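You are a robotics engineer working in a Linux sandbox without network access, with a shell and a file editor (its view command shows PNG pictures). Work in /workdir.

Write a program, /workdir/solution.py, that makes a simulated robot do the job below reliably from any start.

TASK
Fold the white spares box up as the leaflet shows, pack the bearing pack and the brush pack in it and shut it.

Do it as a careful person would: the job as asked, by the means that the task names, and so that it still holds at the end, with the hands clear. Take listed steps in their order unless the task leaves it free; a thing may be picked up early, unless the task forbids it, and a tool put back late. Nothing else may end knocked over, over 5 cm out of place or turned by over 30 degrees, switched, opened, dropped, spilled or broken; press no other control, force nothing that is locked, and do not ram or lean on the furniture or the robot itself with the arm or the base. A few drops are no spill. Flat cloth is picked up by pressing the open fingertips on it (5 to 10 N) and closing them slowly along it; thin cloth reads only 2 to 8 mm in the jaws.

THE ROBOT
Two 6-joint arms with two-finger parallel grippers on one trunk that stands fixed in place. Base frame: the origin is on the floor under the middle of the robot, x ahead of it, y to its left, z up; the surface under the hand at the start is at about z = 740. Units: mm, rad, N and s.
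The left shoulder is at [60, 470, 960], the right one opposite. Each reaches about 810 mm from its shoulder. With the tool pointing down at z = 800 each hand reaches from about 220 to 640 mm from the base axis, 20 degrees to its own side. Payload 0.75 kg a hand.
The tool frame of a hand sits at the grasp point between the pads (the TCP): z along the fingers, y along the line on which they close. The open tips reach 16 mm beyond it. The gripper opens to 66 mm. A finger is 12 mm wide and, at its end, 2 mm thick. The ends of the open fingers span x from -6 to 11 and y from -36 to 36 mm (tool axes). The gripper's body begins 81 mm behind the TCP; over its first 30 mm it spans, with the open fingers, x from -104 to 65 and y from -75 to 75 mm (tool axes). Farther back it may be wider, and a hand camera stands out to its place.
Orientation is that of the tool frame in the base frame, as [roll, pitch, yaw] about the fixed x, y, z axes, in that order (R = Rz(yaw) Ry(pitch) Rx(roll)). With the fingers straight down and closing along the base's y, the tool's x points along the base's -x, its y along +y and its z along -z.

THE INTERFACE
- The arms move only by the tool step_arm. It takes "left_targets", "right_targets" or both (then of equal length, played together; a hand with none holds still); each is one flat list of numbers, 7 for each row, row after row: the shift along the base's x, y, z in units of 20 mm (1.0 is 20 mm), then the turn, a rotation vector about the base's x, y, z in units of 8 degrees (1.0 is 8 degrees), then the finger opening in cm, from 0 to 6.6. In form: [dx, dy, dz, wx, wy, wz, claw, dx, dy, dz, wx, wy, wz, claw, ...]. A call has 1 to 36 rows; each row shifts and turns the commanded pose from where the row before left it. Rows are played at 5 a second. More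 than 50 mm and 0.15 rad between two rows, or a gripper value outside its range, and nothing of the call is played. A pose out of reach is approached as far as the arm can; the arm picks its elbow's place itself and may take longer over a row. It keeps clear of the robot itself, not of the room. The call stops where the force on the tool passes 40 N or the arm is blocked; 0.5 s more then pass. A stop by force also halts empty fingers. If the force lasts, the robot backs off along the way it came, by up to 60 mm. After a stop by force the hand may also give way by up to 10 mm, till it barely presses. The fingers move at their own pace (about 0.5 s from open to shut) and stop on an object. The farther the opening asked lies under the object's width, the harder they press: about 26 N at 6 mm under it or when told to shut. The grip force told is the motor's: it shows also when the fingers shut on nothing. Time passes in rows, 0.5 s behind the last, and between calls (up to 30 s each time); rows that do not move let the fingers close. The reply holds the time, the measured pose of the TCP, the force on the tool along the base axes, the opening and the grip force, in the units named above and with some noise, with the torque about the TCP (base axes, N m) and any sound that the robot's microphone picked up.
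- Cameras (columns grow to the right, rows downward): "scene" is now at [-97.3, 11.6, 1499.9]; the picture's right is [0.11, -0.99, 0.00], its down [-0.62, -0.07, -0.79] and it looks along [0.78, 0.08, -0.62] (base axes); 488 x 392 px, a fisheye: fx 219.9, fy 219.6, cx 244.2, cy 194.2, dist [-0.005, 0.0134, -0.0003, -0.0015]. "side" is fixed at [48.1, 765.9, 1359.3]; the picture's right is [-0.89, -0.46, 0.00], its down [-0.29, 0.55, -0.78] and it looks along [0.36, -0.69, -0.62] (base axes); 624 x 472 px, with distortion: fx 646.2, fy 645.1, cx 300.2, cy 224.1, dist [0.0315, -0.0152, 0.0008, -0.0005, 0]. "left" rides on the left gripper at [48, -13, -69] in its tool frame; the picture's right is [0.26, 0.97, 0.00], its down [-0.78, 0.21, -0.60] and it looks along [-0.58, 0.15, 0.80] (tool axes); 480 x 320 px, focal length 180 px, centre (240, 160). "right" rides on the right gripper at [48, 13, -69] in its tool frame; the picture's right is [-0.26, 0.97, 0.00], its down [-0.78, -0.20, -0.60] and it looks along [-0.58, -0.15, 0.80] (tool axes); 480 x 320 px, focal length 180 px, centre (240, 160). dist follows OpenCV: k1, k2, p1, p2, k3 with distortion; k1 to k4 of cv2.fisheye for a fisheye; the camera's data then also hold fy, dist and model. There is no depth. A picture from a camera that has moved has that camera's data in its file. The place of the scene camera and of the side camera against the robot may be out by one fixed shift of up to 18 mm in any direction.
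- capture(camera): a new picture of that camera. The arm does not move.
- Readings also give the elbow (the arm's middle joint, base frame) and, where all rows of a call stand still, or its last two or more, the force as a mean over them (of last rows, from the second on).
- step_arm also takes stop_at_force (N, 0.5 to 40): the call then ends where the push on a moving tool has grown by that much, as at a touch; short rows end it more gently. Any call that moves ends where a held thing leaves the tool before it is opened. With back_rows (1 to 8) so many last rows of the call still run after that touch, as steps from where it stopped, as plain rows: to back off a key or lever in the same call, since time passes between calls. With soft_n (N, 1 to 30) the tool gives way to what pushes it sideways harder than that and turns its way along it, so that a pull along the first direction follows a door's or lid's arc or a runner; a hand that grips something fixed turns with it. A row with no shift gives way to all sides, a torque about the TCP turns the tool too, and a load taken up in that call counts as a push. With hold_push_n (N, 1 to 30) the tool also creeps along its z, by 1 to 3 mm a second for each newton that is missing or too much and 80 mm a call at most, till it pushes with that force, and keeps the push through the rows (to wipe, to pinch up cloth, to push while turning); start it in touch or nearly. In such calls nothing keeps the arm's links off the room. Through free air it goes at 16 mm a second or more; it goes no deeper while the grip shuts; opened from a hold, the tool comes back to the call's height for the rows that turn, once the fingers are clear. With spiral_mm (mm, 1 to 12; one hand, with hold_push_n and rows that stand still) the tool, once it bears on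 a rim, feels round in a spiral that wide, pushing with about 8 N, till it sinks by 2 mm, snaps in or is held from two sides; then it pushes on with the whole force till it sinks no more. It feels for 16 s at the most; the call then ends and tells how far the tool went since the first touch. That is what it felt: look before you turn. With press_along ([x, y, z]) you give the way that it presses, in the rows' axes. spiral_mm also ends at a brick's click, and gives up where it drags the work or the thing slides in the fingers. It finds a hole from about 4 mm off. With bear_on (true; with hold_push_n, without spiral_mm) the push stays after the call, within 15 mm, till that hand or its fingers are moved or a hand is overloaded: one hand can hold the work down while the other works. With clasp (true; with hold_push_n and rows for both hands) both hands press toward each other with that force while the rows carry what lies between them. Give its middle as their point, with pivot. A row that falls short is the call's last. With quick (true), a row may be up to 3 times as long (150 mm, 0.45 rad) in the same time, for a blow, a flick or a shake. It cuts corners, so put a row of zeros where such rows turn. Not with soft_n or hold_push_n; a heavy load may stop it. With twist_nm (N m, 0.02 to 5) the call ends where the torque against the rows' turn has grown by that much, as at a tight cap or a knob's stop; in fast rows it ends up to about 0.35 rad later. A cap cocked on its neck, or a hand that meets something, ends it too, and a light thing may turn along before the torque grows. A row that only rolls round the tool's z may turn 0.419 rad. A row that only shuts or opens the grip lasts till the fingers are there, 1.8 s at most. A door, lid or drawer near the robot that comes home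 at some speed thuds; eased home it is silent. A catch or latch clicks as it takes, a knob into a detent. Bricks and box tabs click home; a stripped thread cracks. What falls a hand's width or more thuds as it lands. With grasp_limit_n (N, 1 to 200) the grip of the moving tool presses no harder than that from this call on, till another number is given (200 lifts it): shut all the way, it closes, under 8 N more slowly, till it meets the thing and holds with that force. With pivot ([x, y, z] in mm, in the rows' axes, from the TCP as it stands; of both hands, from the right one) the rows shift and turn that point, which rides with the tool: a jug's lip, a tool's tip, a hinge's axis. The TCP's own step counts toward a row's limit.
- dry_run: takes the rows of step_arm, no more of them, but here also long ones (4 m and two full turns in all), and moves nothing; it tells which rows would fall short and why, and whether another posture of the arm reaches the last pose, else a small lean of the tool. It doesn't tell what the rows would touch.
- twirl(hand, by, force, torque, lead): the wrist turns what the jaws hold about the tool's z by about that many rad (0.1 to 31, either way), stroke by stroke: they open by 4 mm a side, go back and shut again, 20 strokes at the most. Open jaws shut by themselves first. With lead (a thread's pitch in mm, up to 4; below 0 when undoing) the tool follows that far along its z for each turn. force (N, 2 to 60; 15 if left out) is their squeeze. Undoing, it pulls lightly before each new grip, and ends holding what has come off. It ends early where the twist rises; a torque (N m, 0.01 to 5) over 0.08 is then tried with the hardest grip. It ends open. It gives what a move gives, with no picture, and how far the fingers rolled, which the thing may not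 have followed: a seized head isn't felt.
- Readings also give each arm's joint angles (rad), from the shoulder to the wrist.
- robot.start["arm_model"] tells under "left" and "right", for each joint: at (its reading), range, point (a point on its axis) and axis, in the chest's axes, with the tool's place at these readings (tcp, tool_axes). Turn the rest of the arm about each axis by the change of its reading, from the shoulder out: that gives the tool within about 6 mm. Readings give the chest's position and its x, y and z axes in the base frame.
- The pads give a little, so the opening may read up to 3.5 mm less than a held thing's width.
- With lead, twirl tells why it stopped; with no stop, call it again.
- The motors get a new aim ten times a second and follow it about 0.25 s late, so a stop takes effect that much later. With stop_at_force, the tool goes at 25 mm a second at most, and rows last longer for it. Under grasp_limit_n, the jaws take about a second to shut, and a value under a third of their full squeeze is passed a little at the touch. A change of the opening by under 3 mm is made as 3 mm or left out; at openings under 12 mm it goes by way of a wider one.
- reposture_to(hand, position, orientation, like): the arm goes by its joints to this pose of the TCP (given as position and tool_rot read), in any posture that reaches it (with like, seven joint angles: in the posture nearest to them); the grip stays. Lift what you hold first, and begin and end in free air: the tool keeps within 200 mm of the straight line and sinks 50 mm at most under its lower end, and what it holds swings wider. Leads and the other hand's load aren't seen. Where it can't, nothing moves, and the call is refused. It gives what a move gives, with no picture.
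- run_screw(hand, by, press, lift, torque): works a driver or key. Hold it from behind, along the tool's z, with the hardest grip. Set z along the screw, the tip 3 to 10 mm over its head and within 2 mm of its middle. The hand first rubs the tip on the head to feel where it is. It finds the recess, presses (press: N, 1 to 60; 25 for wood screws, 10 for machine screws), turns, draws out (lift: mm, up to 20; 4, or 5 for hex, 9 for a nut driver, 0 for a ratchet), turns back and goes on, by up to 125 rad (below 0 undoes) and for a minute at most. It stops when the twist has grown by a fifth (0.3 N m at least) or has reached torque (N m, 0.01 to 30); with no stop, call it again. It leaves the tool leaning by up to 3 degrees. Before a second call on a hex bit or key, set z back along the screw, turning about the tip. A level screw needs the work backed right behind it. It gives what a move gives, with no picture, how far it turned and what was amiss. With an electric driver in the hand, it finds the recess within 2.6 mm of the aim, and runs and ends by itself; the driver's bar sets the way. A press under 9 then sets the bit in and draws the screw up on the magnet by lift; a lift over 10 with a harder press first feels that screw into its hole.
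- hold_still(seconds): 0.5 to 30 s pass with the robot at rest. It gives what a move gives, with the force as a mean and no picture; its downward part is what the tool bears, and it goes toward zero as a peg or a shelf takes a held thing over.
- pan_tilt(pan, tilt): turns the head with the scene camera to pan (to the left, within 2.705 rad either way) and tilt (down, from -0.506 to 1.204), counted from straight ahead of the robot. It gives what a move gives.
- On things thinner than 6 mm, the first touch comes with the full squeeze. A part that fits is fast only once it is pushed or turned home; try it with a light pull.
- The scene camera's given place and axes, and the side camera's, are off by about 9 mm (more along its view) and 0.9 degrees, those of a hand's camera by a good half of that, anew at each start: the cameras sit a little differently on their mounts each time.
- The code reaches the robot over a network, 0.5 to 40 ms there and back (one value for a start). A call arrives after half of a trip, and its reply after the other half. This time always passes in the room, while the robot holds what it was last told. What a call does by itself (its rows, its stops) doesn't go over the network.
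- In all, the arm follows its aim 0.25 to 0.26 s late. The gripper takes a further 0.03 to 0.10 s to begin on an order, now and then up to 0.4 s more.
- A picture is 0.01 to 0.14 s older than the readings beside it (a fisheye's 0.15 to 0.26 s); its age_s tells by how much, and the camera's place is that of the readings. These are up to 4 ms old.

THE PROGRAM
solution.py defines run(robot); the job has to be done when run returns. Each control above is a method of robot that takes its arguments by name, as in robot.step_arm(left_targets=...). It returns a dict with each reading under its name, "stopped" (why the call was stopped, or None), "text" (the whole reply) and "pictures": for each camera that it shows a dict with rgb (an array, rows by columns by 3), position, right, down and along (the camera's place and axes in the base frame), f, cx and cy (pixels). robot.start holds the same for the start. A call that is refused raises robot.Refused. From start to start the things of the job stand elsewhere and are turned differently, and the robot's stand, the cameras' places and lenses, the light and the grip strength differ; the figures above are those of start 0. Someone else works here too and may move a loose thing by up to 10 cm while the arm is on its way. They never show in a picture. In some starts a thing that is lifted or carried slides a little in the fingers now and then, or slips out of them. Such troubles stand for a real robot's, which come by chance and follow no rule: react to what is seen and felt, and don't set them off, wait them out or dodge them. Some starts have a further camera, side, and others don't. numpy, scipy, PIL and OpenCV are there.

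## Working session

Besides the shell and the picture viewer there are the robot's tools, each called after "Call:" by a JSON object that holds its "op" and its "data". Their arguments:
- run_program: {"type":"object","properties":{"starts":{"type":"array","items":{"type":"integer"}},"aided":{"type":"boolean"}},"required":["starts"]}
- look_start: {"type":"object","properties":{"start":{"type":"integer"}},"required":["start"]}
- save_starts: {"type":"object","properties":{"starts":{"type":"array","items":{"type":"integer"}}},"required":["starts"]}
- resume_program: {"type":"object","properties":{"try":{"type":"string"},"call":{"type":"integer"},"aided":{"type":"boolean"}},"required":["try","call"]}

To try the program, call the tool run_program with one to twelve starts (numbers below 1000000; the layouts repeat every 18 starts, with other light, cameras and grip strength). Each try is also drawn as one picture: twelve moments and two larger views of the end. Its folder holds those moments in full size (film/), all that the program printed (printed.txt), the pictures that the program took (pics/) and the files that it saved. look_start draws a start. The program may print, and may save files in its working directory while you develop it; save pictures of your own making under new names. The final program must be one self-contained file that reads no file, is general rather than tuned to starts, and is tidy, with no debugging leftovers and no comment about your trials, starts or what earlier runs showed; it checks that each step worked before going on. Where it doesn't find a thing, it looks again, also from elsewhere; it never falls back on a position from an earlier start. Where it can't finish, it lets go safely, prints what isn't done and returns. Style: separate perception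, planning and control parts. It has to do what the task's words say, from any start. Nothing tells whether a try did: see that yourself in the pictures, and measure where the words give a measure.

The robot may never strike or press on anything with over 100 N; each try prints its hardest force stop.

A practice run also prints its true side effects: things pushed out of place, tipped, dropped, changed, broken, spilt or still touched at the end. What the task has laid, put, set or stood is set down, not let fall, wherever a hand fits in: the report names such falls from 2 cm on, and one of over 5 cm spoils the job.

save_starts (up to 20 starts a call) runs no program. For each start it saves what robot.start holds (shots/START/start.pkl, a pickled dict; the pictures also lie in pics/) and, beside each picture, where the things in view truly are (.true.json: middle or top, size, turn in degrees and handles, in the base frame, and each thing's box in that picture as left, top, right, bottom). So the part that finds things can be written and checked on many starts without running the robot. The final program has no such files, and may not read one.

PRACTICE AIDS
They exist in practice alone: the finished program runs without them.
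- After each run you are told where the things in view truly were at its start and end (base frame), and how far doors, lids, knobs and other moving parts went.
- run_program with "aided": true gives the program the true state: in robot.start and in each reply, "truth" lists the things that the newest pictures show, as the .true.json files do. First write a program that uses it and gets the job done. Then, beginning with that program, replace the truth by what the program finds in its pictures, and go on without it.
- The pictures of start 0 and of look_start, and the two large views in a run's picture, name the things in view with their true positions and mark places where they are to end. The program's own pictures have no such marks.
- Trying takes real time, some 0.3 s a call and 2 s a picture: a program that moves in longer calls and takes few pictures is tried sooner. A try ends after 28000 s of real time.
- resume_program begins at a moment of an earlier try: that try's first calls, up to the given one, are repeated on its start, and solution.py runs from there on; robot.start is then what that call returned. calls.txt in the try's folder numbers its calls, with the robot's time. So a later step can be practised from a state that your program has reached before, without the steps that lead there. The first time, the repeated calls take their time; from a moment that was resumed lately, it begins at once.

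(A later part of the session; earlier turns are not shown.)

```bash
cd /workdir && cat src/e_job.py
```

```text
# ------------------------------------------------------------------------------------------------
# The job: looking, acting and checking, step by step
# ------------------------------------------------------------------------------------------------

HEAD_PAN, HEAD_TILT = 0.15, 0.85
# For each look at the flat blank: the distance, the tool's lean, swing and roll, and the spot on the blank.
CALIBRATION_LOOKS = ((350, 5, 0, 60, 30), (260, 12, 0, 50, 60), (220, 30, 20, -60, -60), (220, 30, -20, -10, 100),
                     (210, 5, 15, 40, -100), (210, 35, 0, 80, 0), (190, 10, -15, 10, -80))
PACK_PLACES = {"bearing pack": -16.0, "brush pack": 39.0}
TRIES = 4


class Job:
    def __init__(self, robot):
        self.robot = robot
        self.hands = Hands(robot)
        self.planner = Planner(self.hands)
        self.box = None
        self.scene_pose = None

    # Moving

    def perform(self, moves, frame=None):
        """Plays a manoeuvre, given in this frame or else in the box's, and checks it move by move."""
        for move in moves:
            placed = {side: [point.placed(self.box.pose if frame is None else frame) for point in path]
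                      for side, path in move.paths.items()}
            options = {"grasp_limit_n": move.squeeze} if move.squeeze else None
            if not self.hands.move(move.free, options, **placed):
                raise Failure("a move was stopped")
            for side in placed:
                arm = self.hands[side]
                if move.exact:
                    arm.settle_aim(0.8)
                    self.hands.close_in([side])
                if move.lag and arm.lag > move.lag:
                    raise Failure(f"the {side} hand met something")
                if move.width and not move.width[0] <= arm.width <= move.width[1]:
                    raise Failure(f"the {side} hand doesn't hold what it should")
                if move.confirm:
                    self.confirm(side)
            if move.wait:
                self.hands.wait(move.wait)

    def go_to_rest(self, *sides):
        for side in sorted(sides, key=lambda side: -tip_of(self.hands[side].target)[2]):
            if np.linalg.norm(step_between(self.hands[side].target, RESTS[side].pose)) > 3:
                self.perform(rest(side), np.eye(4))

    def let_go(self):
        """Takes the pressure off, opens the jaws where they hold something and draws the hands back."""
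        for side in sorted(SIDES, key=lambda side: np.linalg.norm(self.hands[side].push)):
            arm = self.hands[side]
            if tip_of(arm.pose)[2] < TABLE_Z + 230:
                grip = min(arm.width + 16, 66) if arm.width > 0.5 else 0
                self.hands.move(False, **{side: Waypoint(grip=grip, push=np.zeros(3), rows=3)})
                arm.restart()
                ways = [unit(Z - arm.pose[:3, 2]) * 100, -arm.pose[:3, 2] * 80, Z * 70]
                points = [shifted(Waypoint(arm.pose), way) for way in ways]
                reachable = [point for point in points if arm.joints_for(point.pose, arm.q) is not None]
                self.hands.move(True, **{side: reachable[:1] or Waypoint()})
            self.go_to_rest(side)

    # Looking

    def view(self, camera):
        picture = self.robot.capture(camera=camera)["pictures"][camera]
        if camera == "scene":
            view = View(picture, self.scene_pose)
        else:
            arm = self.hands[camera]
            view = View(picture, true_camera_pose(camera, arm.q, arm.calibration))
        if self.scene_pose is not None:
            view.balance_on(self.box)
            for side in SIDES:
                arm = self.hands[side]
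                blocks = hand_blocks(side, arm.width)
                view.blank_out(apply(arm.pose, block_points(blocks[5:] if side == camera else blocks)))
        return view

    def find_blank(self):
        """Looks for the flat blank with the head, turning it further if need be."""
        start = Box(flat_pose(420, 100, 0, TABLE_Z))
        for pan in (HEAD_PAN, HEAD_PAN + 0.5, HEAD_PAN - 0.5):
            self.robot.pan_tilt(pan=pan, tilt=HEAD_TILT)
            self.box, match = find_box(self.view("scene"), start, np.radians(np.arange(-180, 180, 4)))
            if match > 0.45:
                return
        raise Failure("the flat box isn't to be seen")

    def sight_blank(self, side, look, first):
        """Shows the blank to a hand's camera; gives the sighting, or None if the blank doesn't fit."""
        distance, lean, swing, roll, spot = look
        sign = 1 if side == "left" else -1
        foci = [apply(self.box.pose, (x, spot + 40 * sign + y, 0)) for x in (-90, -40, 10) for y in range(-160, 161, 40)]
        choices = [(side, pose) for focus in foci
                   for pose in self.planner.viewpoints(side, [distance], [lean], [roll * sign], focus, swing * sign)]
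        choice = self.planner.best_viewpoint(choices, self.box, self.box.rim_points())
        if choice is None:
            return None
        self.perform([by(side, Waypoint(choice[1], 66, by_joints=True), free=True)], np.eye(4))
        view, box = self.view(side), self.box
        if first:
            box = find_box(view, box, yaw_of(box.pose) + np.radians(np.arange(-15, 16, 3)))[0]
        fit = Fit([view], box, 1e-3, {}, 14 if first else 8)
        if not fit.good:
            return None
        return side, self.hands[side].q.copy(), inverse(box.pose) @ view.pose, fit.camera_information()

    def calibrate_arms(self):
        """Learns where the hands truly are from looks at the flat blank; tells if it lay still."""
        self.find_blank()
        before, sightings = self.box.pose, []
        for side in SIDES:
            for look in CALIBRATION_LOOKS:
                sighting = self.sight_blank(side, look, sum(seen[0] == side for seen in sightings) < 1)
                if sighting:
                    sightings.append(sighting)
                    pose, calibrations, misses = calibrate(
                        sightings, self.box.pose, {name: self.hands[name].calibration for name in SIDES})
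                    self.box = Box(pose)
                    for name in SIDES:
                        self.hands[name].calibration = calibrations[name]
            self.go_to_rest(side)
        known = self.box
        self.find_blank()
        moved = np.linalg.norm(step_between(before, self.box.pose) * [1, 1, 1, 100, 100, 100]) > 12
        if moved or any(sum(seen[0] == side for seen in sightings) < 4 for side in SIDES) or misses.max() > 12:
            return False
        view = self.view("scene")
        view.pose = known.pose @ inverse(self.box.pose) @ view.pose if False else view.pose
        view.pose = nudged(view.pose, np.r_[known.pose[:3, 3] - self.box.pose[:3, 3], 0, 0, 0])
        self.box = known
        Fit([view], known, 1e-3, {}, 6)
        self.scene_pose = view.pose
        view.balance_on(known)
        self.planner.table = Table(view, known)
        return True

    def get_bearings(self):
        self.hands.move(**{side: RESTS[side].changed(grip=66) for side in SIDES})
        if not any(self.calibrate_arms() for _ in range(3)):
            raise Failure("the hands' cameras can't make out the flat box")

    def close_view(self, names, skip=0):
        """A view of the box from a hand, with the named panels well in it."""
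        everything = self.box.rim_points()
        special = self.box.rim_points(names) if names else everything
        targets = np.vstack([everything[::3], special[np.linspace(0, len(special) - 1, 200).astype(int)]])
        focus = targets.mean(0)
        choices = [(side, pose) for side in SIDES for pose in self.planner.viewpoints(
            side, (250 + 50 * skip, 320 + 50 * skip), (0, 12, 24, 36), range(-180, 180, 20), focus)]
        choice = self.planner.best_viewpoint(choices, self.box, targets)
        if choice is None:
            raise Failure("no hand gets a view of the box")
        side, pose = choice
        self.go_to_rest(other(side))
        self.perform([by(side, Waypoint(pose, 66, by_joints=True), free=True)], np.eye(4))
        return self.view(side)

    def fit_box(self, views, unsure, place_spread):
        """Fits the box to the views. unsure names the folds that may lie anywhere in a range."""
        spreads = {name: 2.0 for name, angle in self.box.angles.items() if angle}
        box = Fit(views, self.box, place_spread, {**spreads, **dict.fromkeys(unsure, 4.0)}, 0.3).box
        box = self.box.__class__(box.pose, self.box.angles)
        for name, (low, high) in unsure.items():
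            box = box.folded({name: best_fold(views, box, name, np.arange(low, high + 1, 3.0))})
        return Fit(views, box, 4, {**spreads, **dict.fromkeys(unsure, 5.0)}, 0.5)

    def look(self, unsure=None):
        """Brings the box's place and folds up to date; searches the table if it isn't where it was."""
        unsure = unsure or {}
        for attempt in range(3):
            if attempt:
                self.go_to_rest(*SIDES)
                yaws = yaw_of(self.box.pose) + np.radians(np.arange(-48, 49, 4))
                view = self.view("scene")
                self.box = find_box(view, self.box, yaws)[0]
                self.box = self.fit_box([view], unsure, 8).box
            fit = self.fit_box([self.close_view(list(unsure), max(attempt - 1, 0))], unsure, 12)
            if fit.good:
                self.box = fit.box
                return
        raise Failure("the box can't be made out")

    def confirm(self, side):
        """Checks from a hovering hand that the box is still in its place."""
        spreads = {name: 1.5 for name, angle in self.box.angles.items() if angle}
        fit = Fit([self.view(side)], self.box, 1.5, spreads, 0.3)
        if fit.opposing > 15 and fit.opposing > fit.agreeing:
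            raise Failure("the box isn't where it was")
        if fit.good:
            self.box = Box(fit.box.pose, self.box.angles)

    def locate_pack(self, name):
        """A pack's rough pose, from the head or else from the right hand flown over the table."""
        table = self.planner.table
        bounds = (table.near - 60, table.right - 20), (760, 450)
        self.go_to_rest(*SIDES)
        pose = find_pack(self.view("scene"), name, *bounds, 3.0)
        for y in (-300, -150, 0):
            if pose is None:
                self.perform([by("right", aim((360, y, 980), slanted(X, 12), X, grip=66, by_joints=True), free=True)],
                             np.eye(4))
                pose = find_pack(self.view("right"), name, *bounds, 2.0)
        if pose is None:
            raise Failure(f"the {name} isn't to be seen")
        return pose

    # Placing the box

    def shift_box(self, goal):
        """Drags or carries the box toward a pose."""
        motion = inverse(self.box.pose) @ goal
        if min(self.box.angles["left side"], self.box.angles["right side"]) > 70:
            spots = [(x, y) for x in (-81.5, 81.5) for y in (0, 35, -35)]
            manoeuvre = carry_box
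        else:
            spots = [(0, 40), (0, -40), (-40, 60), (40, 60), (-40, -60), (40, -60)]
            manoeuvre = slide_blank
        for share in (1, 0.5):
            part = nudged(np.eye(4), share * step_between(np.eye(4), motion))
            moves = self.planner.choose((manoeuvre(side, spot, flip, part) for spot in spots
                                         for side in SIDES for flip in (1, -1)), self.box.pose, 3)
            if moves:
                self.go_to_rest(other(next(iter(moves[0].paths))))
                self.perform(moves)
                self.box = Box(self.box.pose @ part, self.box.angles)
                return self.look()
        raise Failure("the box is out of reach")

    def work(self, variants, wish, needs=()):
        """Does one of the manoeuvres, after bringing the box to where that is possible."""
        for _ in range(5):
            moves = self.planner.stands_well(self.box, needs) and self.planner.choose(variants, self.box.pose)
            if moves:
                self.go_to_rest(other(next(iter(moves[0].paths))))
                return self.perform(moves)
            flat = min(self.box.angles["left side"], self.box.angles["right side"]) <= 70
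            yaw_deg = np.degrees(yaw_of(self.box.pose))
            goal = flat and self.planner.station(variants, self.box, wish, needs, [yaw_deg])
            if goal is None or goal is False:
                goal = self.planner.station(variants, self.box, wish, needs, [0, 10, -10, 20, -20, 30, -30])
            if goal is None:
                raise Failure("there is no place on the table where the hands can do it")
            self.clear_packs()
            self.shift_box(goal)
        raise Failure("the box doesn't get to its place")

    def achieve(self, what, done, attempt, unsure):
        """Repeats an attempt till a look shows that it has worked."""
        trouble = "it didn't stay"
        for count in range(TRIES):
            if done():
                return
            try:
                attempt(count)
            except Failure as failure:
                trouble = failure
                self.let_go()
            self.look(unsure)
        if not done():
            raise Failure(f"{what}: {trouble}")

    # The steps

    def lift(self, name, wish):
        flap = FLAPS[name]
        edge = flap.place(15 - flap.depth, 0)[:2]

        def attempt(count):
            self.work([lift_flap(flap, flip, 43 + 3 * count) for flip in self.flips(flap)], wish, [edge])
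            self.box = self.box.folded({name: 23})

        self.achieve(f"the {name} doesn't lift", lambda: self.box.angles[name] > 13, attempt, {name: (0, 45)})

    @staticmethod
    def flips(flap):
        return (-1, 1) if flap.inward[0] < 0 else (1, -1)

    def fold(self, name, wish, wanted_deg, slack_deg):
        flap, top = FLAPS[name], wanted_deg / CREASE_KEEPS

        def attempt(count):
            nonlocal top
            now = self.box.angles[name]
            if now > wanted_deg / 2:
                top = min(top + (wanted_deg - now) / CREASE_KEEPS, 168)
            self.work([fold_flap(flap, flip, now, top) for flip in self.flips(flap)], wish)
            self.box = self.box.folded({name: wanted_deg})

        self.lift(name, wish)
        self.achieve(f"the {name} doesn't stay up", lambda: self.box.angles[name] > wanted_deg - slack_deg,
                     attempt, {name: (0, 111)})

    def fold_ear(self, name, wish, wanted_deg):
        def attempt(count):
            flips = (1, -1) if "front" in name else (-1, 1)
            top = wanted_deg / CREASE_KEEPS + 4 * count
            self.work([turn_ear(name, flip, self.box.angles[name], top) for flip in flips], wish)
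            self.box = self.box.folded({name: wanted_deg})

        self.achieve(f"the {name} doesn't stay in", lambda: self.box.angles[name] > wanted_deg - 8,
                     attempt, {name: (-15, 111)})

    def fold_front(self):
        def attempt(count):
            self.work([close_front(self.box.angles, 25 + 2 * count)], (400, 25))
            locked = self.hands.clicks > clicks
            self.box = self.box.folded(dict(zip(names, (90, 88, 92) if locked else (52, 34, 71))))

        names, clicks = ("front wall", "wall top", "inner wall"), self.hands.clicks
        self.achieve("the front wall doesn't lock", lambda: self.box.angles["front wall"] > 80,
                     attempt, {"front wall": (0, 96)})

    def fold_back_wall(self):
        def attempt(count):
            self.work([raise_back_wall(self.box.angles)], (385, -30))
            self.box = self.box.folded({"back wall": 41, "lid": 4})

        self.achieve("the back wall doesn't come up", lambda: self.box.angles["back wall"] > 30,
                     attempt, {"back wall": (0, 66), "lid": (-9, 45)})

    def fold_box(self):
        for side in SIDES:
            self.fold(f"{side} side", (400, 85), 86, 7)
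        self.lift("inner wall", (400, -30))
        for side in SIDES:
            self.fold_ear(f"{side} front ear", (400, -30), 89)
        for side in SIDES:
            self.fold_ear(f"{side} back ear", (400, 30), 92)
        self.fold_front()
        self.fold("lid flap", (392, -130), 69, 7)
        for side in SIDES:
            self.fold(f"{side} lid wing", (392, -130), 93, 4)
        self.fold_back_wall()

    def hover_over_pack(self, name, pose, goal):
        """Follows a pack with the right hand's camera till it is right under the hand."""
        for _ in range(4):
            flip = max((1, -1), key=lambda flip: min(20, self.planner.margin(
                [by("right", over_pack(pose, flip, 140, by_joints=True))] + move_pack(name, pose, goal, flip, 60),
                np.eye(4), -50)))
            self.perform([by("right", over_pack(pose, flip, 140, grip=66, by_joints=True), free=True)], np.eye(4))
            seen = find_pack(self.view("right"), name, pose[:2, 3] - 170, pose[:2, 3] + 170, 1.0, pose[2, 3])
            if seen is None:
                raise Failure(f"the {name} isn't where it was")
            if seen[:3, 0] @ pose[:3, 0] < 0:
                seen = seen @ flat_pose(0, 0, np.pi, 0)
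            step, pose = step_between(pose, seen), seen
            if np.linalg.norm(step[:3]) < 14 and abs(step[5]) < 0.2:
                return pose, flip
        raise Failure(f"the {name} doesn't lie still")

    def carry_pack(self, name, pose, goal, height):
        if goal[:3, 0] @ pose[:3, 0] < 0:
            goal = goal @ flat_pose(0, 0, np.pi, 0)
        pose, flip = self.hover_over_pack(name, pose, goal)
        self.perform(move_pack(name, pose, goal, flip, height), np.eye(4))

    def clear_packs(self):
        """Lays the packs aside where they would be in the way of the folding."""
        table = self.planner.table
        if self.box.angles["back wall"] > 30:
            return
        aside = max(table.right + 80, -360)
        places = [np.array([max(table.near + 75, 310) + 135 * k, aside]) for k in range(3)]
        for _ in range(2 * TRIES):
            self.go_to_rest(*SIDES)
            poses = {name: self.locate_pack(name) for name in PACK_SIZES}
            waiting = [name for name in poses if poses[name][1, 3] > aside + 45]
            if not waiting:
                return
            name = min(waiting, key=lambda name: poses[name][1, 3])
            others = [pose[:2, 3] for key, pose in poses.items() if key != name]
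            place = next(place for place in places if np.linalg.norm(place - others[0]) > 110)
            try:
                self.carry_pack(name, poses[name], flat_pose(*place, 0, TABLE_Z), 35)
            except Failure:
                self.let_go()
        raise Failure("the packs can't be laid aside")

    def is_packed(self, name):
        """Looks into the box for a pack."""
        middle = self.box.pose[:2, 3]
        pose = find_pack(self.close_view(["floor"]), name, middle - 130, middle + 130, 1.5, TABLE_Z + BOARD)
        if pose is None:
            return False
        corners = apply(inverse(self.box.pose) @ pose, cuboid_corners(PACK_SIZES[name]))
        return np.abs(corners[:, :2]).max() < 70

    def pack(self, name):
        def attempt(count):
            pose = self.locate_pack(name)
            goal = self.box.pose @ flat_pose(0, PACK_PLACES[name], 0, BOARD)
            self.carry_pack(name, pose, goal, 90)

        self.achieve(f"the {name} doesn't get into the box", lambda: self.is_packed(name), attempt, {})

    def lid_angle(self):
        return self.box.angles["back wall"] + self.box.angles["lid"]

    def shut(self):
        def attempt(count):
            if self.lid_angle() > 165:
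                self.work([press_lid(side, flip) for side in SIDES for flip in (1, -1)], (385, -30))
            else:
                self.work([shut_lid(self.box.angles)], (385, -30))
            self.box = self.box.folded({"back wall": 89, "lid": 90, "lid flap": 90})

        self.achieve("the lid doesn't stay shut", lambda: self.lid_angle() > 177, attempt, {"lid": (30, 96)})

    def stages(self):
        return [("finding the box", self.get_bearings), ("laying the packs aside", self.clear_packs),
                ("folding the box", self.fold_box),
                *((f"packing the {name}", lambda name=name: self.pack(name)) for name in PACK_SIZES),
                ("shutting the box", self.shut)]


def run(robot):
    job = Job(robot)
    stages = job.stages()
    for index, (_, stage) in enumerate(stages):
        try:
            stage()
        except (Failure, robot.Refused) as failure:
            print(f"Not done: {', '.join(name for name, _ in stages[index:])} ({failure}).")
            job.let_go()
            return
    job.go_to_rest(*SIDES)
```

```bash
cd /workdir && cat old/harness.py
```

```text
from clear import *
import pickle, time, os, json, traceback
SHORT={'left side':'L','right side':'R','left front ear':'LF','right front ear':'RF','left back ear':'LB','right back ear':'RB','front wall':'F','wall top':'T','inner wall':'I','back wall':'B','lid':'D','left lid wing':'LW','right lid wing':'RW','lid flap':'K'}
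class Proxy:
    """counts and records calls"""
    def __init__(s,robot,n=0):
        s._r=robot; s.start=robot.start; s.Refused=robot.Refused; s.n=n; s.rec=[]; s.pics=[]; s.th={}; s.tag=''; s.f=open('log.txt' if not isinstance(robot,Fake) else '/dev/null','w'); s.last=robot.start; s.upd(robot.start)
    def upd(s,r):
        for t in r.get('truth') or []: s.th[t['name'].replace('white spares box ','')]=dict(t,n=s.n)
    def log(s,*a): print(f'#{s.n}',*a,file=s.f,flush=True)
    def state(s):
        b=s.th.get('white spares box',{})
        return f"box {b.get('centre')} yaw {b.get('yaw')} tilt {b.get('tilt')} | "+' '.join(f"{SHORT.get(n,n)}={t['now']:.0f}" for n,t in s.th.items() if 'now' in t and abs(t['now'])>0.5)
    def __getattr__(s,name):
        def call(**k):
            r=getattr(s._r,name)(**k); s.n+=1; s.upd(r)
            if isinstance(s._r,Fake): pass
            elif name=='capture': s.pics.append((s.tag,k['camera'],dict(r,n=s.n,reading={a:b for a,b in s.last.items() if a not in('pictures','truth')})))
            elif name!='dry_run':
                s.last=r; s.rec.append((s.n,name,k,{a:b for a,b in r.items() if a not in('pictures','truth')}))
                extra=[l for l in r['text'].split('\n') if not l.startswith(('clock','left_','right_','chest','head','left joints','right joints'))]
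                extra=[l for l in extra if not l.startswith('stops so far')]
                if extra: s.log('   !!',*extra)
            return r
        return call
    def dump(s):
        pickle.dump(s.pics,open('pics.pkl','wb')); pickle.dump(s.rec,open('rec.pkl','wb'))
DOWN=np.diag([-1.,1,-1])
class Exp:
    def __init__(s,robot,resume=None):
        s.r=Proxy(robot)
        if resume:
            run,name=resume; d=pickle.load(open(glob.glob(f'/workdir/runs/{run}*/ck_{name}.pkl')[0],'rb'))
            s.hands=Hands.__new__(Hands); s.hands.robot=s.r; s.hands.arms=d['arms']; s.box=d['box']; s.r.n=d['n']; s.r.th=d['th']; s.extra=d['extra']
        else:
            s.hands=Hands(s.r); s.extra={}
        s.log=s.r.log; s.data=[]; s.dry=isinstance(robot,Fake); s.ang={k:t['now'] for k,t in s.r.th.items() if 'now' in t}
        if s.dry: s.log=print; s.r.f=open('/dev/null','w'); s.cap=s.ck=s.finish=s.track=lambda *a,**k:None
        for a in s.hands.arms.values():
            a.__dict__.setdefault('squeeze',0)
            if 'sag' not in s.extra: a.aim=a.command_for(a.goal,a.drive,a.push)
        s.extra['sag']=1
    def set(s,**k): s.ang.update({LONG[n]:v for n,v in k.items()})
    def ck(s,name):
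        s.r.hold_still(seconds=0.5)
        pickle.dump(dict(arms=s.hands.arms,box=s.box,n=s.r.n,th=s.r.th,extra=s.extra),open(f'ck_{name}.pkl','wb')); s.log('CHECKPOINT',name,'call',s.r.n)
    def view(s,cam): return View(s.r.capture(camera=cam)['pictures'][cam])
    def cap(s,*cams,tag=''):
        s.r.tag=tag
        for c in cams:
            s.r.capture(camera=c)
            s.r.pics[-1][2]['dev']=dict(box=s.box.copy(),cal={h:s.hands[h].calibration.copy() for h in SIDES},q={h:s.hands[h].q.copy() for h in SIDES})
        s.log('   >>',tag,s.r.state())
    def W(s,tip,along,across,grip=None,push=None,off=0,**k):
        if 'lean' in k: k['lean']=s.box[:3,:3]@np.array(k['lean'],float)
        return Waypoint(s.box@tip_pose(tip,along,np.array(across,float))@make_pose(position=(0,-off,0)),grip,None if push is None else s.box[:3,:3]@np.array(push,float),**k)
    def go(s,tag='',free=True,quiet=False,opt=None,**paths):
        c=clearance(s.hands,paths,s.box,s.ang if s.dry else {k:t['now'] for k,t in s.r.th.items() if 'now' in t})
        if c: s.log('   CLEAR',tag,c)
        if s.dry:
            for h,p in paths.items():
                a=s.hands[h]; a.goal,a.grip,a.push,a.drive=s.hands.steps(a,p)[-1]; a.q=a.goal; a.width=a.grip
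            return True
        ok=s.hands.move(free=free,options=opt,**paths)
        if not quiet: s.rep(tag,paths)
        for h in paths:
            a=s.hands[h]; s.data.append((s.r.n,tag,h,free,a.goal.copy(),a.q.copy(),a.drive.copy(),a.push.copy(),a.aim.copy(),a.force.copy()))
        if not ok and not (opt or {}).get('stop_at_force'): raise Failure('stopped at '+tag)
        return ok
    def rep(s,tag,hs):
        o=tag+':'; Ti=inverse(s.box)
        for h in hs:
            a=s.hands[h]; tip=apply(Ti,tip_of(a.pose))
            tip0=tip; tip=tip
            o+=f" {h[0]} tip{tip} lag{tip-apply(Ti,tip_of(a.target))} F{Ti[:3,:3]@a.force} w{a.width:.1f}/{a.squeeze:.0f}N"
        s.log(o,'|',s.r.state().split('|')[1])
    def finish(s): s.r.dump(); pickle.dump(s.data,open('data.pkl','wb'))
    def track(s):
        b=s.truebox(); 
        if 'tb0' not in s.extra: s.extra['tb0']=b; s.extra['box0']=s.box.copy()
        s.box=s.extra['box0']@inverse(s.extra['tb0'])@b
    def truebox(s):
        th=s.r.th; P={'left side':(-81.5,0),'right side':(81.5,0),'front wall':(0,-81.5),'back wall':(0,81.5),'white spares box':(0,0)}
        n=max(th[k].get('n',0) for k in P if k in th); ks=[k for k in P if k in th and th[k].get('n',0)==n]
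        if n<s.r.n-1 or len(ks)<3:
            s.r.capture(camera='scene'); s.r.pics.pop(); n=s.r.n; ks=[k for k in P if k in th and th[k].get('n',0)==n]
        A=np.array([P[k] for k in ks]); B=np.array([th[k].get('pivot',th[k]['centre'])[:2] for k in ks])
        if len(ks)<2: b=th['white spares box']; return flat_pose(b['centre'][0],b['centre'][1],np.radians(b['yaw']),740)
        a=A-A.mean(0); b=B-B.mean(0); yaw=np.arctan2((a[:,0]*b[:,1]-a[:,1]*b[:,0]).sum(),(a*b).sum())
        return flat_pose(*(B.mean(0)-turn(Z*yaw)[:2,:2]@A.mean(0)),yaw,740)
    def quickcal(s):
        H=s.hands; park={h:Waypoint(make_pose(DOWN,(300,400 if h=='left' else -400,1000)),66,by_joints=True) for h in SIDES}
        s.r.pan_tilt(pan=0.15,tilt=0.85); H.move(**park)
        s.box,sc=find_blank(s.view('scene')); sight=[]; cal={h:H[h].calibration for h in SIDES}
        pts=edge_samples(OUTLINE,10)[0]; pts=np.c_[pts,np.zeros(len(pts))]
        for h in SIDES:
            a=H[h]
            for k,(z,tilt,sw,roll) in enumerate([(1000,0,0,None),(900,10,0,None),(860,30,20,-60),(860,30,-20,-10),(850,5,15,40),(850,35,0,80),(830,10,-15,10)]):
                best=(0,None)
                for x in range(320,520,30):
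                    for y in range(-150,330,30):
                        head=np.arctan2(y-SHOULDERS[h][1],x-60); sg=1 if h=='left' else -1
                        R=turn(Z*head)@turn(-Y*np.radians(tilt))@turn(X*np.radians(sw*sg))@turn(Z*(-head if roll is None else np.radians(roll*sg)))@DOWN
                        P=make_pose(R,(x,y,z)); q=a.joints_for(P)
                        if q is None or q[2]<0.75 or abs(q[4])<0.4 or x-200*R[0,2]<290: continue
                        l=apply(inverse(P@CAMERA_MOUNTS[h])@s.box,pts); uv=l[:,:2]/np.maximum(l[:,2:],1)*180
                        n=(((abs(uv[:,0])<230)&(uv[:,1]>-150)&(uv[:,1]<-20))|((abs(uv[:,0])<60)&(abs(uv[:,1])<150))).sum()
                        if n>best[0]: best=(n,P)
                H.move(**{h:Waypoint(best[1],by_joints=True)})
                v=s.view(h); cam=true_camera_pose(h,a.q,a.calibration); box=s.box
                if k==0: v.pose=cam; box,sc=find_blank(v)
                f=fit_camera_to_blank(v,inverse(box)@cam,15 if k==0 else 10 if k<3 else 5)
                if f is None: s.log('nofit',h,k); continue
                sight.append((h,a.q.copy(),*f)); s.box,cal,res=calibrate(sight,s.box,cal)
                for hh in SIDES: H[hh].calibration=cal[hh]
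            H.move(**{h:park[h]})
        s.log('cal res',res,'box',s.box[:3,3],np.degrees(yaw_of(s.box)).round(2))
        for h in SIDES: s.log(h,cal[h][:6]*1000,cal[h][6:9],cal[h][9:12]*1000,cal[h][12:])
def experiment(resume=None):
    def deco(fn):
        def run(robot):
            e=Exp(robot,resume)
            try: fn(e)
            except Failure as f: e.log('FAILURE',f); e.cap('side','left','right',tag='fail')
            except Exception: e.log(traceback.format_exc()[-600:])
            e.finish()
        return run
    return deco

HINGE={'L':(-81.5,0,0,56),'R':(81.5,0,180,56),'I':(0,-143.4,90,54.6),'K':(0,290,-90,48),'LW':(-77,230,0,47.5),'RW':(77,230,180,47.5)}
class Hinge:
    """frame: x inward, z up"""
    def __init__(s,e,name,shift=0,flip=1):
        u,v,a,s.r=HINGE[name]; s.e=e; s.T=flat_pose(u,v,np.radians(a),0)@make_pose(position=(0,shift,0)); s.flip=flip
    def W(s,x,z,th,off,grip=None,side=0,push=None,**k):
        """off>0: (x,z) is the inner finger's pad end; off<0: the outer's"""
        t=np.radians(th); R=turn(X*np.radians(side))@turn(Y*t)
        P=s.e.box@s.T@tip_pose([x,0,z],R@-Z,R@X*s.flip)@make_pose(position=(0,-off*s.flip,0))
        return Waypoint(P,grip,None if push is None else (s.e.box@s.T)[:3,:3]@np.array(push,float),**k)
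def pinch_roll(e,h,H,top=42,z0=4.5,tag=''):
    G=lambda t,p,free=False,**k:e.go(tag+t,free=free,**{h:p},**k)
    w=min(66,H.r+10); A=lambda th,z=0,w=w,**k:H.W(6.5,z0+z,th,w/2,**k)
    G('h1',A(-2.4,80,grip=w,by_joints=True),True,quiet=True); G('h2',A(-2.4,20),True,quiet=True); G('h3',A(-2.4,7),True,quiet=True)
    G('press',[A(-2.4,rows=2),A(-2.4,push=[0,0,-18],rows=2)])
    G('close',[A(-2.4,w=w-4,grip=w-13,rows=1),A(-2.4,w=w-4,rows=3)],opt=dict(grasp_limit_n=8))
    G('roll',A(top,w=w-8,rows=10))
    G('back',[A(top-10,grip=66,w=66,rows=4),A(0,w=66,rows=5)])
def arc(H,a0,a1,dip=17,z0=2.0,bias=3,th=0,side=0,step=8,grip=66):
    out=[]
    for a in np.linspace(a0,a1,int(abs(a1-a0)/step)+2):
        t=np.radians(a)
        if a<=90: x,z=-H.r*np.cos(t)-1.5*np.sin(t)+bias*np.cos(t),max(H.r*np.sin(t)-dip,1)
        else: r=H.r-dip; x,z=-r*np.cos(t)-1.5*np.sin(t),r*np.sin(t)-1.5*np.cos(t)
        out.append(H.W(x,z+z0+1.5,th,-grip/2,side=side,speed=8))
    return out
def hold(e,h,p,along,across,force=16,grip=0,z0=5):
    W=e.W; p=np.array(p,float); k=dict(quiet=True)
    e.go('hover-hold',**{h:W(p+[0,0,100],along,across,grip,by_joints=True)},**k); e.go('',**{h:W(p+[0,0,22],along,across)},**k); e.go('',**{h:W(p+[0,0,10],along,across)},**k)
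    e.go('hold',free=False,**{h:[W(p+[0,0,z0],along,across),W(p+[0,0,z0],along,across,push=[0,0,-force])]})
def lift(e,h,dz=100,grip=None):
    P=e.hands[h].target; e.go('',quiet=True,**{h:[Waypoint(push=[0,0,0]),Waypoint(nudged(P,np.array([0,0,dz,0,0,0.])),grip)]})
def park(e,h):
    e.go('',quiet=True,**{h:Waypoint(make_pose(DOWN,(300,400 if h=='left' else -400,1000)),by_joints=True)})
def slide(e,h,x,y,yaw,at=(0,40),force=18):
    S=lambda z,**k:e.W([*at,z],[0,0,-1],[1,0,0],**k); g=lambda t,p,**k:e.go(t,**{h:p},**k)
    g('h',S(80,by_joints=True,grip=66),quiet=True); g('h',S(20),quiet=True); g('h',S(9),quiet=True)
    g('press',S(4.5,push=[0,0,-force],rows=3),free=False)
    d=np.array([x,y,0])-e.box[:3,3]*[1,1,0]
    e.box=flat_pose(x,y,np.radians(yaw),e.box[2,3])
    p=S(4.5,speed=8); p.push=unit(d)*force*0.4-Z*force; p.lean=d-Z*np.linalg.norm(d)*0.5
    g('slide',p,free=False); lift(e,h,80)
    e.track(); e.log(e.box[:3,3],np.degrees(yaw_of(e.box)),e.r.state())
def side_up(e,name,top=134):
    sg=1 if name=='L' else -1
    H=Hinge(e,name,55*sg)
    pinch_roll(e,'left',H)
    G=lambda t,p,**k:e.go(t,free=False,left=p,**k)
    G('unload',H.W(-59,4,0,-33,push=[0,0,0]),quiet=True)
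    G('over',arc(H,20,60,side=-8*sg)+arc(H,60,top,side=-15*sg)); e.r.hold_still(seconds=8)
    G('rel',arc(H,top,70,bias=-6,side=-15*sg)); lift(e,'left',80)
def carry(e,h,x,y,yaw,u=-81.5,v=40):
    S=lambda z,du=0,**k:e.W([u+du,v,z],[0,0,-1],[1,0,0],**k); g=lambda t,p,**k:e.go(t,**{h:p},**k); d=np.sign(u)*4
    g('h',S(110,d,by_joints=True,grip=45),quiet=True); g('h',S(30,d),quiet=True)
    g('grip',[S(30,grip=0),S(30,rows=3)],opt=dict(grasp_limit_n=200),free=False)
    e.box=flat_pose(x,y,np.radians(yaw),e.box[2,3])
    g('carry',S(31,speed=10),free=False); g('open',S(30,d,grip=45,rows=3)); lift(e,h,80)
    e.track(); e.log(e.box[:3,3],np.degrees(yaw_of(e.box)),e.r.state())
def ear(e,h,su,sv,lean=12,w=33):
    al=[0,-sv*np.tan(np.radians(lean)),-1]
    def P(x1,x2,y,z=35,**k): return e.W([su*(81.5-(x1+x2)/2),sv*(78.3-y),z],al,[1,0,0],x2-x1,**k)
    g=lambda t,p,**k:e.go(t,**{h:p},**k)
    g('h',P(-30,-28,-38,110,by_joints=True),quiet=True); g('h',P(-30,-28,-38),quiet=True)
    g('push',[P(-30,0,-36,speed=6),P(-30,20,-25,speed=6),P(-30,34,-5,speed=6),P(-30,36,20,speed=6),P(-30,36,45,speed=6)],free=False)
    g('pinch',P(-3.5,w-3.5,48,rows=5),free=False); e.r.hold_still(seconds=8)
    g('rel',[P(-30,36,45,rows=4),P(-30,36,-22,speed=12)],free=False); lift(e,h,80)
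def SH(e,name,v=55): sg=1 if name=='L' else -1; return Hinge(e,name,v*sg,sg),sg
def over(e,name,top=134,lean=15):
    H,sg=SH(e,name,62); G=lambda t,p,**k:e.go(t,left=p,**k)
    G('h1',H.W(-64,90,0,-33,66,side=-lean*sg,by_joints=True),quiet=True); G('h2',H.W(-64,10,0,-33,side=-lean*sg),quiet=True)
    G('over',arc(H,20,top,side=-lean*sg),free=False); e.r.hold_still(seconds=8)
    G('rel',arc(H,top,70,bias=-6,side=-lean*sg),free=False); lift(e,'left',80); e.set(**{name:80})
def insist(e,h,tag='insist',tol=1.5):
    if not e.dry: e.hands[h].settle_aim(0.8); e.hands.close_in([h],tol); e.rep(tag,[h])
def over(e,name,top=134,lean=15,a0=20):
    H,sg=SH(e,name,62); G=lambda t,p,**k:e.go(t,left=p,**k)
    G('h1',H.W(-64,90,0,-33,66,side=-lean*sg,by_joints=True),quiet=True); G('h2',H.W(-64,10,0,-33,side=-lean*sg),quiet=True)
    G('over',arc(H,a0,top,side=-lean*sg),free=False); insist(e,'left'); e.r.hold_still(seconds=8)
    G('rel',arc(H,top,70,bias=-6,side=-lean*sg),free=False); lift(e,'left',80); e.set(**{name:80})
def movepack(e,name,x,y,yaw=0):
    t=e.r.th[name]; g=lambda t,p,**k:e.go(t,right=p,**k)
    def P(c,a,z,**k): a=np.radians(a); return Waypoint(tip_pose([c[0],c[1],740+z],[0,0,-1],np.array([-np.sin(a),np.cos(a),0])),**k)
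    c,a=t['centre'],t['yaw']
    g('h',P(c,a,100,grip=66,by_joints=True),quiet=True); g('h',P(c,a,35),quiet=True); g('down',P(c,a,8))
    g('grip',[P(c,a,8,grip=0),P(c,a,8,rows=3)],free=False,opt=dict(grasp_limit_n=200)); g('up',P(c,a,60)); g('to',P((x,y),yaw,40),quiet=True); g('put',P((x,y),yaw,7,speed=10),free=False)
    g('open',Waypoint(grip=66,rows=2),free=False,quiet=True); lift(e,'right')
def flapW(e,name,ang,pt,indir,flip,**k):
    """tool pinching panel `name` at flat point pt, pointing along flat direction indir"""
    T=e.box@panel_poses({LONG[a]:b for a,b in ang.items()})[LONG[name]]
    return Waypoint(T@tip_pose([*pt,1.45],[*indir,0],Z*flip),**k)
def ear(e,h,su,sv,top=150,flip=1,S=87,r=40):
    sn='L' if su<0 else 'R'; n=sn+('F' if sv<0 else 'B'); g=lambda t,p,**k:e.go(t,**{h:p},**k)
    P=lambda a,up=0,**k:flapW(e,n,{sn:S,n:a},(su*(115+up),sv*(78.3+r)),(-su,0),flip,**k)
    g('h',P(0,80,grip=36,by_joints=True),quiet=True); g('h',P(0),quiet=True)
    g('grip',[P(0,grip=0),P(0,rows=3)],free=False,opt=dict(grasp_limit_n=200))
    for a0,a1 in ((0,50),(50,100),(100,top)):
        g(f'turn{a1}',[P(a) for a in np.linspace(a0,a1,8)[1:]],free=False)
        if not e.dry: e.log('   Tz',e.r.last[h+'_wrist_torque'],'dq',(e.hands[h].q-e.hands[h].goal)*1000)
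    e.r.hold_still(seconds=8)
    g('back',[P(a) for a in np.linspace(top,92,8)[1:]],free=False)
    g('open',P(92,grip=24,rows=3),free=False); g('up',P(92,70)); e.set(**{n:90})
HINGE['O']=(0,0,90,0)
def chain(F,T,I,r=40):
    p=apply(panel_poses({'front wall':F,'wall top':T,'inner wall':I})['inner wall'],[0,-143.4-r,0]); return p[1],p[2]
def pinch_roll(e,h,H,top=42,z0=4.5,tag='',wait=0):
    G=lambda t,p,free=False,**k:e.go(tag+t,free=free,**{h:p},**k)
    w=min(66,H.r+10); A=lambda th,z=0,w=w,**k:H.W(6.5,z0+z,th,w/2,**k)
    G('h1',A(-2.4,80,grip=w,by_joints=True),True,quiet=True); G('h2',A(-2.4,20),True,quiet=True); G('h3',A(-2.4,7),True,quiet=True)
    G('press',[A(-2.4,rows=2),A(-2.4,push=[0,0,-18],rows=2)])
    G('close',[A(-2.4,w=w-4,grip=w-13,rows=1),A(-2.4,w=w-4,rows=3)],opt=dict(grasp_limit_n=8))
    G('roll',A(top,w=w-4-top/10,rows=10))
    if wait: e.r.hold_still(seconds=wait)
    G('back',[A(top-10,grip=66,w=66,rows=4),A(0,w=66,rows=5)])
def two(e,inner,outer,flip=1,u=0,**k):
    """both pads' ends given in the box's (v,z) plane; inner is the +v one"""
    a,b=np.array(inner,float),np.array(outer,float); d=a-b; w=np.linalg.norm(d); th=-np.degrees(np.arctan2(d[1],d[0]))
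    return Hinge(e,'O',-u,flip).W(a[0],a[1]+2.5,th,w/2,w,**k)
def clamp(e,h,u=-81.5,v=45,lean=25,force=12,flip=1):
    al=[0,-np.tan(np.radians(lean)),-1]
    S=lambda z,du=0,**k:e.W(np.array([u+du,v,28])-np.array(al)*(z-28),al,[flip,0,0],**k); g=lambda t,p,**k:e.go(t,**{h:p},**k); d=np.sign(u)*4
    g('h',S(110,d,by_joints=True,grip=45),quiet=True); g('h',S(60,d),quiet=True); g('h',S(28,d),quiet=True)
    g('grip',[S(28,grip=0),S(28,rows=3)],opt=dict(grasp_limit_n=200),free=False,quiet=True)
    g('press',S(28,push=[0,0,-force],rows=2),free=False)
def unclamp(e,h):
    e.go('',quiet=True,free=False,**{h:[Waypoint(push=[0,0,0]),Waypoint(grip=40,rows=3)]}); lift(e,h,80)
def front_up(e):
    O=Hinge(e,'O',0,1); G=lambda t,p,free=False,**k:e.go(t,free=free,right=p,**k)
    Q=lambda v,z,th,**k:O.W(v,z+1.5,th,-33,66,speed=8,**k); k=dict(quiet=True)
    G('h',Q(-215,90,-45,by_joints=True),True,**k); G('h',Q(-215,30,-45),True,**k); G('h',Q(-210,10,-45),True,**k); G('h',Q(-200,6,-45),True,**k)
    G('up',[Q(-165,5,-45),Q(-150,12,-45),Q(-138,22,-45),Q(-122,36,-42),Q(-102,44,-38),Q(-84,45,-33)]); e.r.hold_still(seconds=5)
    G('r1',[Q(-102,44,-33),Q(-130,45,-33)],**k); G('r2',Q(-175,115,-33),True)
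def onwall(F,T,I,d):
    return apply(panel_poses({'front wall':F,'wall top':T,'inner wall':I})['inner wall'],[0,-143.4-d,0])[1:]
def carry2(e,h,x,y,yaw,at=(0,-78.2),z=30,along=(0,0,-1),across=(0,1,0)):
    al=unit(along); p=np.array([*at,z]); S=lambda s,**k:e.W(p-al*s,al,across,**k); g=lambda t,p,**k:e.go(t,**{h:p},**k)
    g('h',S(80,by_joints=True,grip=45),quiet=True); g('h',S(0),quiet=True)
    g('grip',[S(0,grip=0),S(0,rows=3)],opt=dict(grasp_limit_n=200),free=False)
    e.box=flat_pose(x,y,np.radians(yaw),e.box[2,3])
    g('carry',S(0,speed=10),free=False); g('open',S(0,grip=45,rows=3)); lift(e,h,80)
    e.track(); e.log(e.box[:3,3],np.degrees(yaw_of(e.box)),e.r.state())
def over2(e,h,H,name,top=165,th=0,side=0,a0=20,wait=8):
    G=lambda t,p,**k:e.go(t,**{h:p},**k); k=dict(th=th,side=side)
    G('h1',H.W(-H.r-8,90,th,-33,66,side=side,by_joints=True),quiet=True); G('h2',H.W(-H.r-8,10,th,-33,side=side),quiet=True)
    G('over',arc(H,a0,90,**k),free=False); G('over',arc(H,90,140,**k),free=False); G('over',arc(H,140,top,**k),free=False); insist(e,h); e.r.hold_still(seconds=wait)
    G('rel',arc(H,top,80,bias=-6,**k),free=False); lift(e,h,80); e.set(**{name:90})
def putpack(e,name,v,half):
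    if not e.dry: e.r.capture(camera='scene'); e.r.pics.pop()
    t=e.r.th[name]; g=lambda t,p,**k:e.go(t,right=p,**k)
    def P(c,a,z,**k): a=np.radians(a); return Waypoint(tip_pose([c[0],c[1],740+z],[0,0,-1],np.array([-np.sin(a),np.cos(a),0])),**k)
    c,a=t['centre'],t['yaw']; B=lambda z,**k:e.W([0,v,z],[0,0,-1],[0,1,0],**k)
    g('h',P(c,a,110,grip=66,by_joints=True),quiet=True); g('h',P(c,a,35),quiet=True); g('down',P(c,a,7))
    g('grip',[P(c,a,7,grip=0),P(c,a,7,rows=3)],free=False,opt=dict(grasp_limit_n=200)); g('up',P(c,a,95)); g('to',B(95),quiet=True); g('in',B(30)); g('put',B(9,speed=8),free=False)
    g('open',Waypoint(grip=2*half+7,rows=2),free=False); lift(e,'right',100)
def lidpt(B,D,s=138):
    return apply(panel_poses({'back wall':B,'lid':D})['lid'],[0,136.5+s,0])
def lidW(e,B,D,flip=1,s=138,gap=0,**k):
    b=np.radians(B+D); el=np.radians(np.interp(B+D,[33,90,130],[20,40,60])); n=np.array([0,np.sin(b),-np.cos(b)])
    al=-np.array([0,np.cos(el),np.sin(el)]); corner=6*np.sqrt(max(0,1-(al@n)**2))
    return e.W(lidpt(B,D,s)+n*(gap+corner),al,[flip,0,0],**k)
def lidW(e,B,D,flip=1,s=138,gap=0,**k):
    b=np.radians(B+D); el=np.radians(np.interp(B+D,[33,90,130],[22,40,50])); n=np.array([0,np.sin(b),-np.cos(b)])
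    al=-np.array([0,np.cos(el),np.sin(el)]); corner=6*np.sqrt(max(0,1-(al@n)**2))
    return e.W(lidpt(B,D,s)+n*(gap+corner),al,[flip,0,0],**k)
def ear2(e,h,su,sv,a0,top=158,flip=1,S=89,r=40):
    sn='L' if su<0 else 'R'; n=sn+('F' if sv<0 else 'B'); g=lambda t,p,**k:e.go(t,**{h:p},**k)
    P=lambda a,up=0,**k:flapW(e,n,{sn:S,n:a},(su*(115+up),sv*(78.3+r)),(-su,0),flip,**k)
    g('h',P(a0,80,grip=30,by_joints=True),quiet=True); g('h',P(a0),quiet=True)
    g('grip',[P(a0,grip=0),P(a0,rows=3)],free=False,opt=dict(grasp_limit_n=200))
    g(f'turn',[P(a) for a in np.linspace(a0,top,12)[1:]],free=False)
    e.r.hold_still(seconds=8)
    g('back',[P(a) for a in np.linspace(top,97,8)[1:]],free=False)
    g('open',P(97,grip=24,rows=3),free=False); g('up',P(97,70)); e.set(**{n:95})
def over2(e,h,H,name,top=165,th=0,side=0,a0=20,wait=8):
    G=lambda t,p,**k:e.go(t,**{h:p},**k); k=dict(th=th,side=side)
    G('h1',H.W(-H.r-8,90,th,-33,66,side=side,by_joints=True),quiet=True); G('h2',H.W(-H.r-8,10,th,-33,side=side),quiet=True)
    G('over',arc(H,a0,top,**k),free=False); insist(e,h); e.r.hold_still(seconds=wait)
    G('rel',arc(H,top,0.6*top-10,bias=-6,**k),free=False); lift(e,h,80); e.set(**{name:0.6*top})
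def flappt(B,D,K,r,out=0):
    return apply(panel_poses({'back wall':B,'lid':D,'lid flap':K})['lid flap'],[0,290+r,-out])
```

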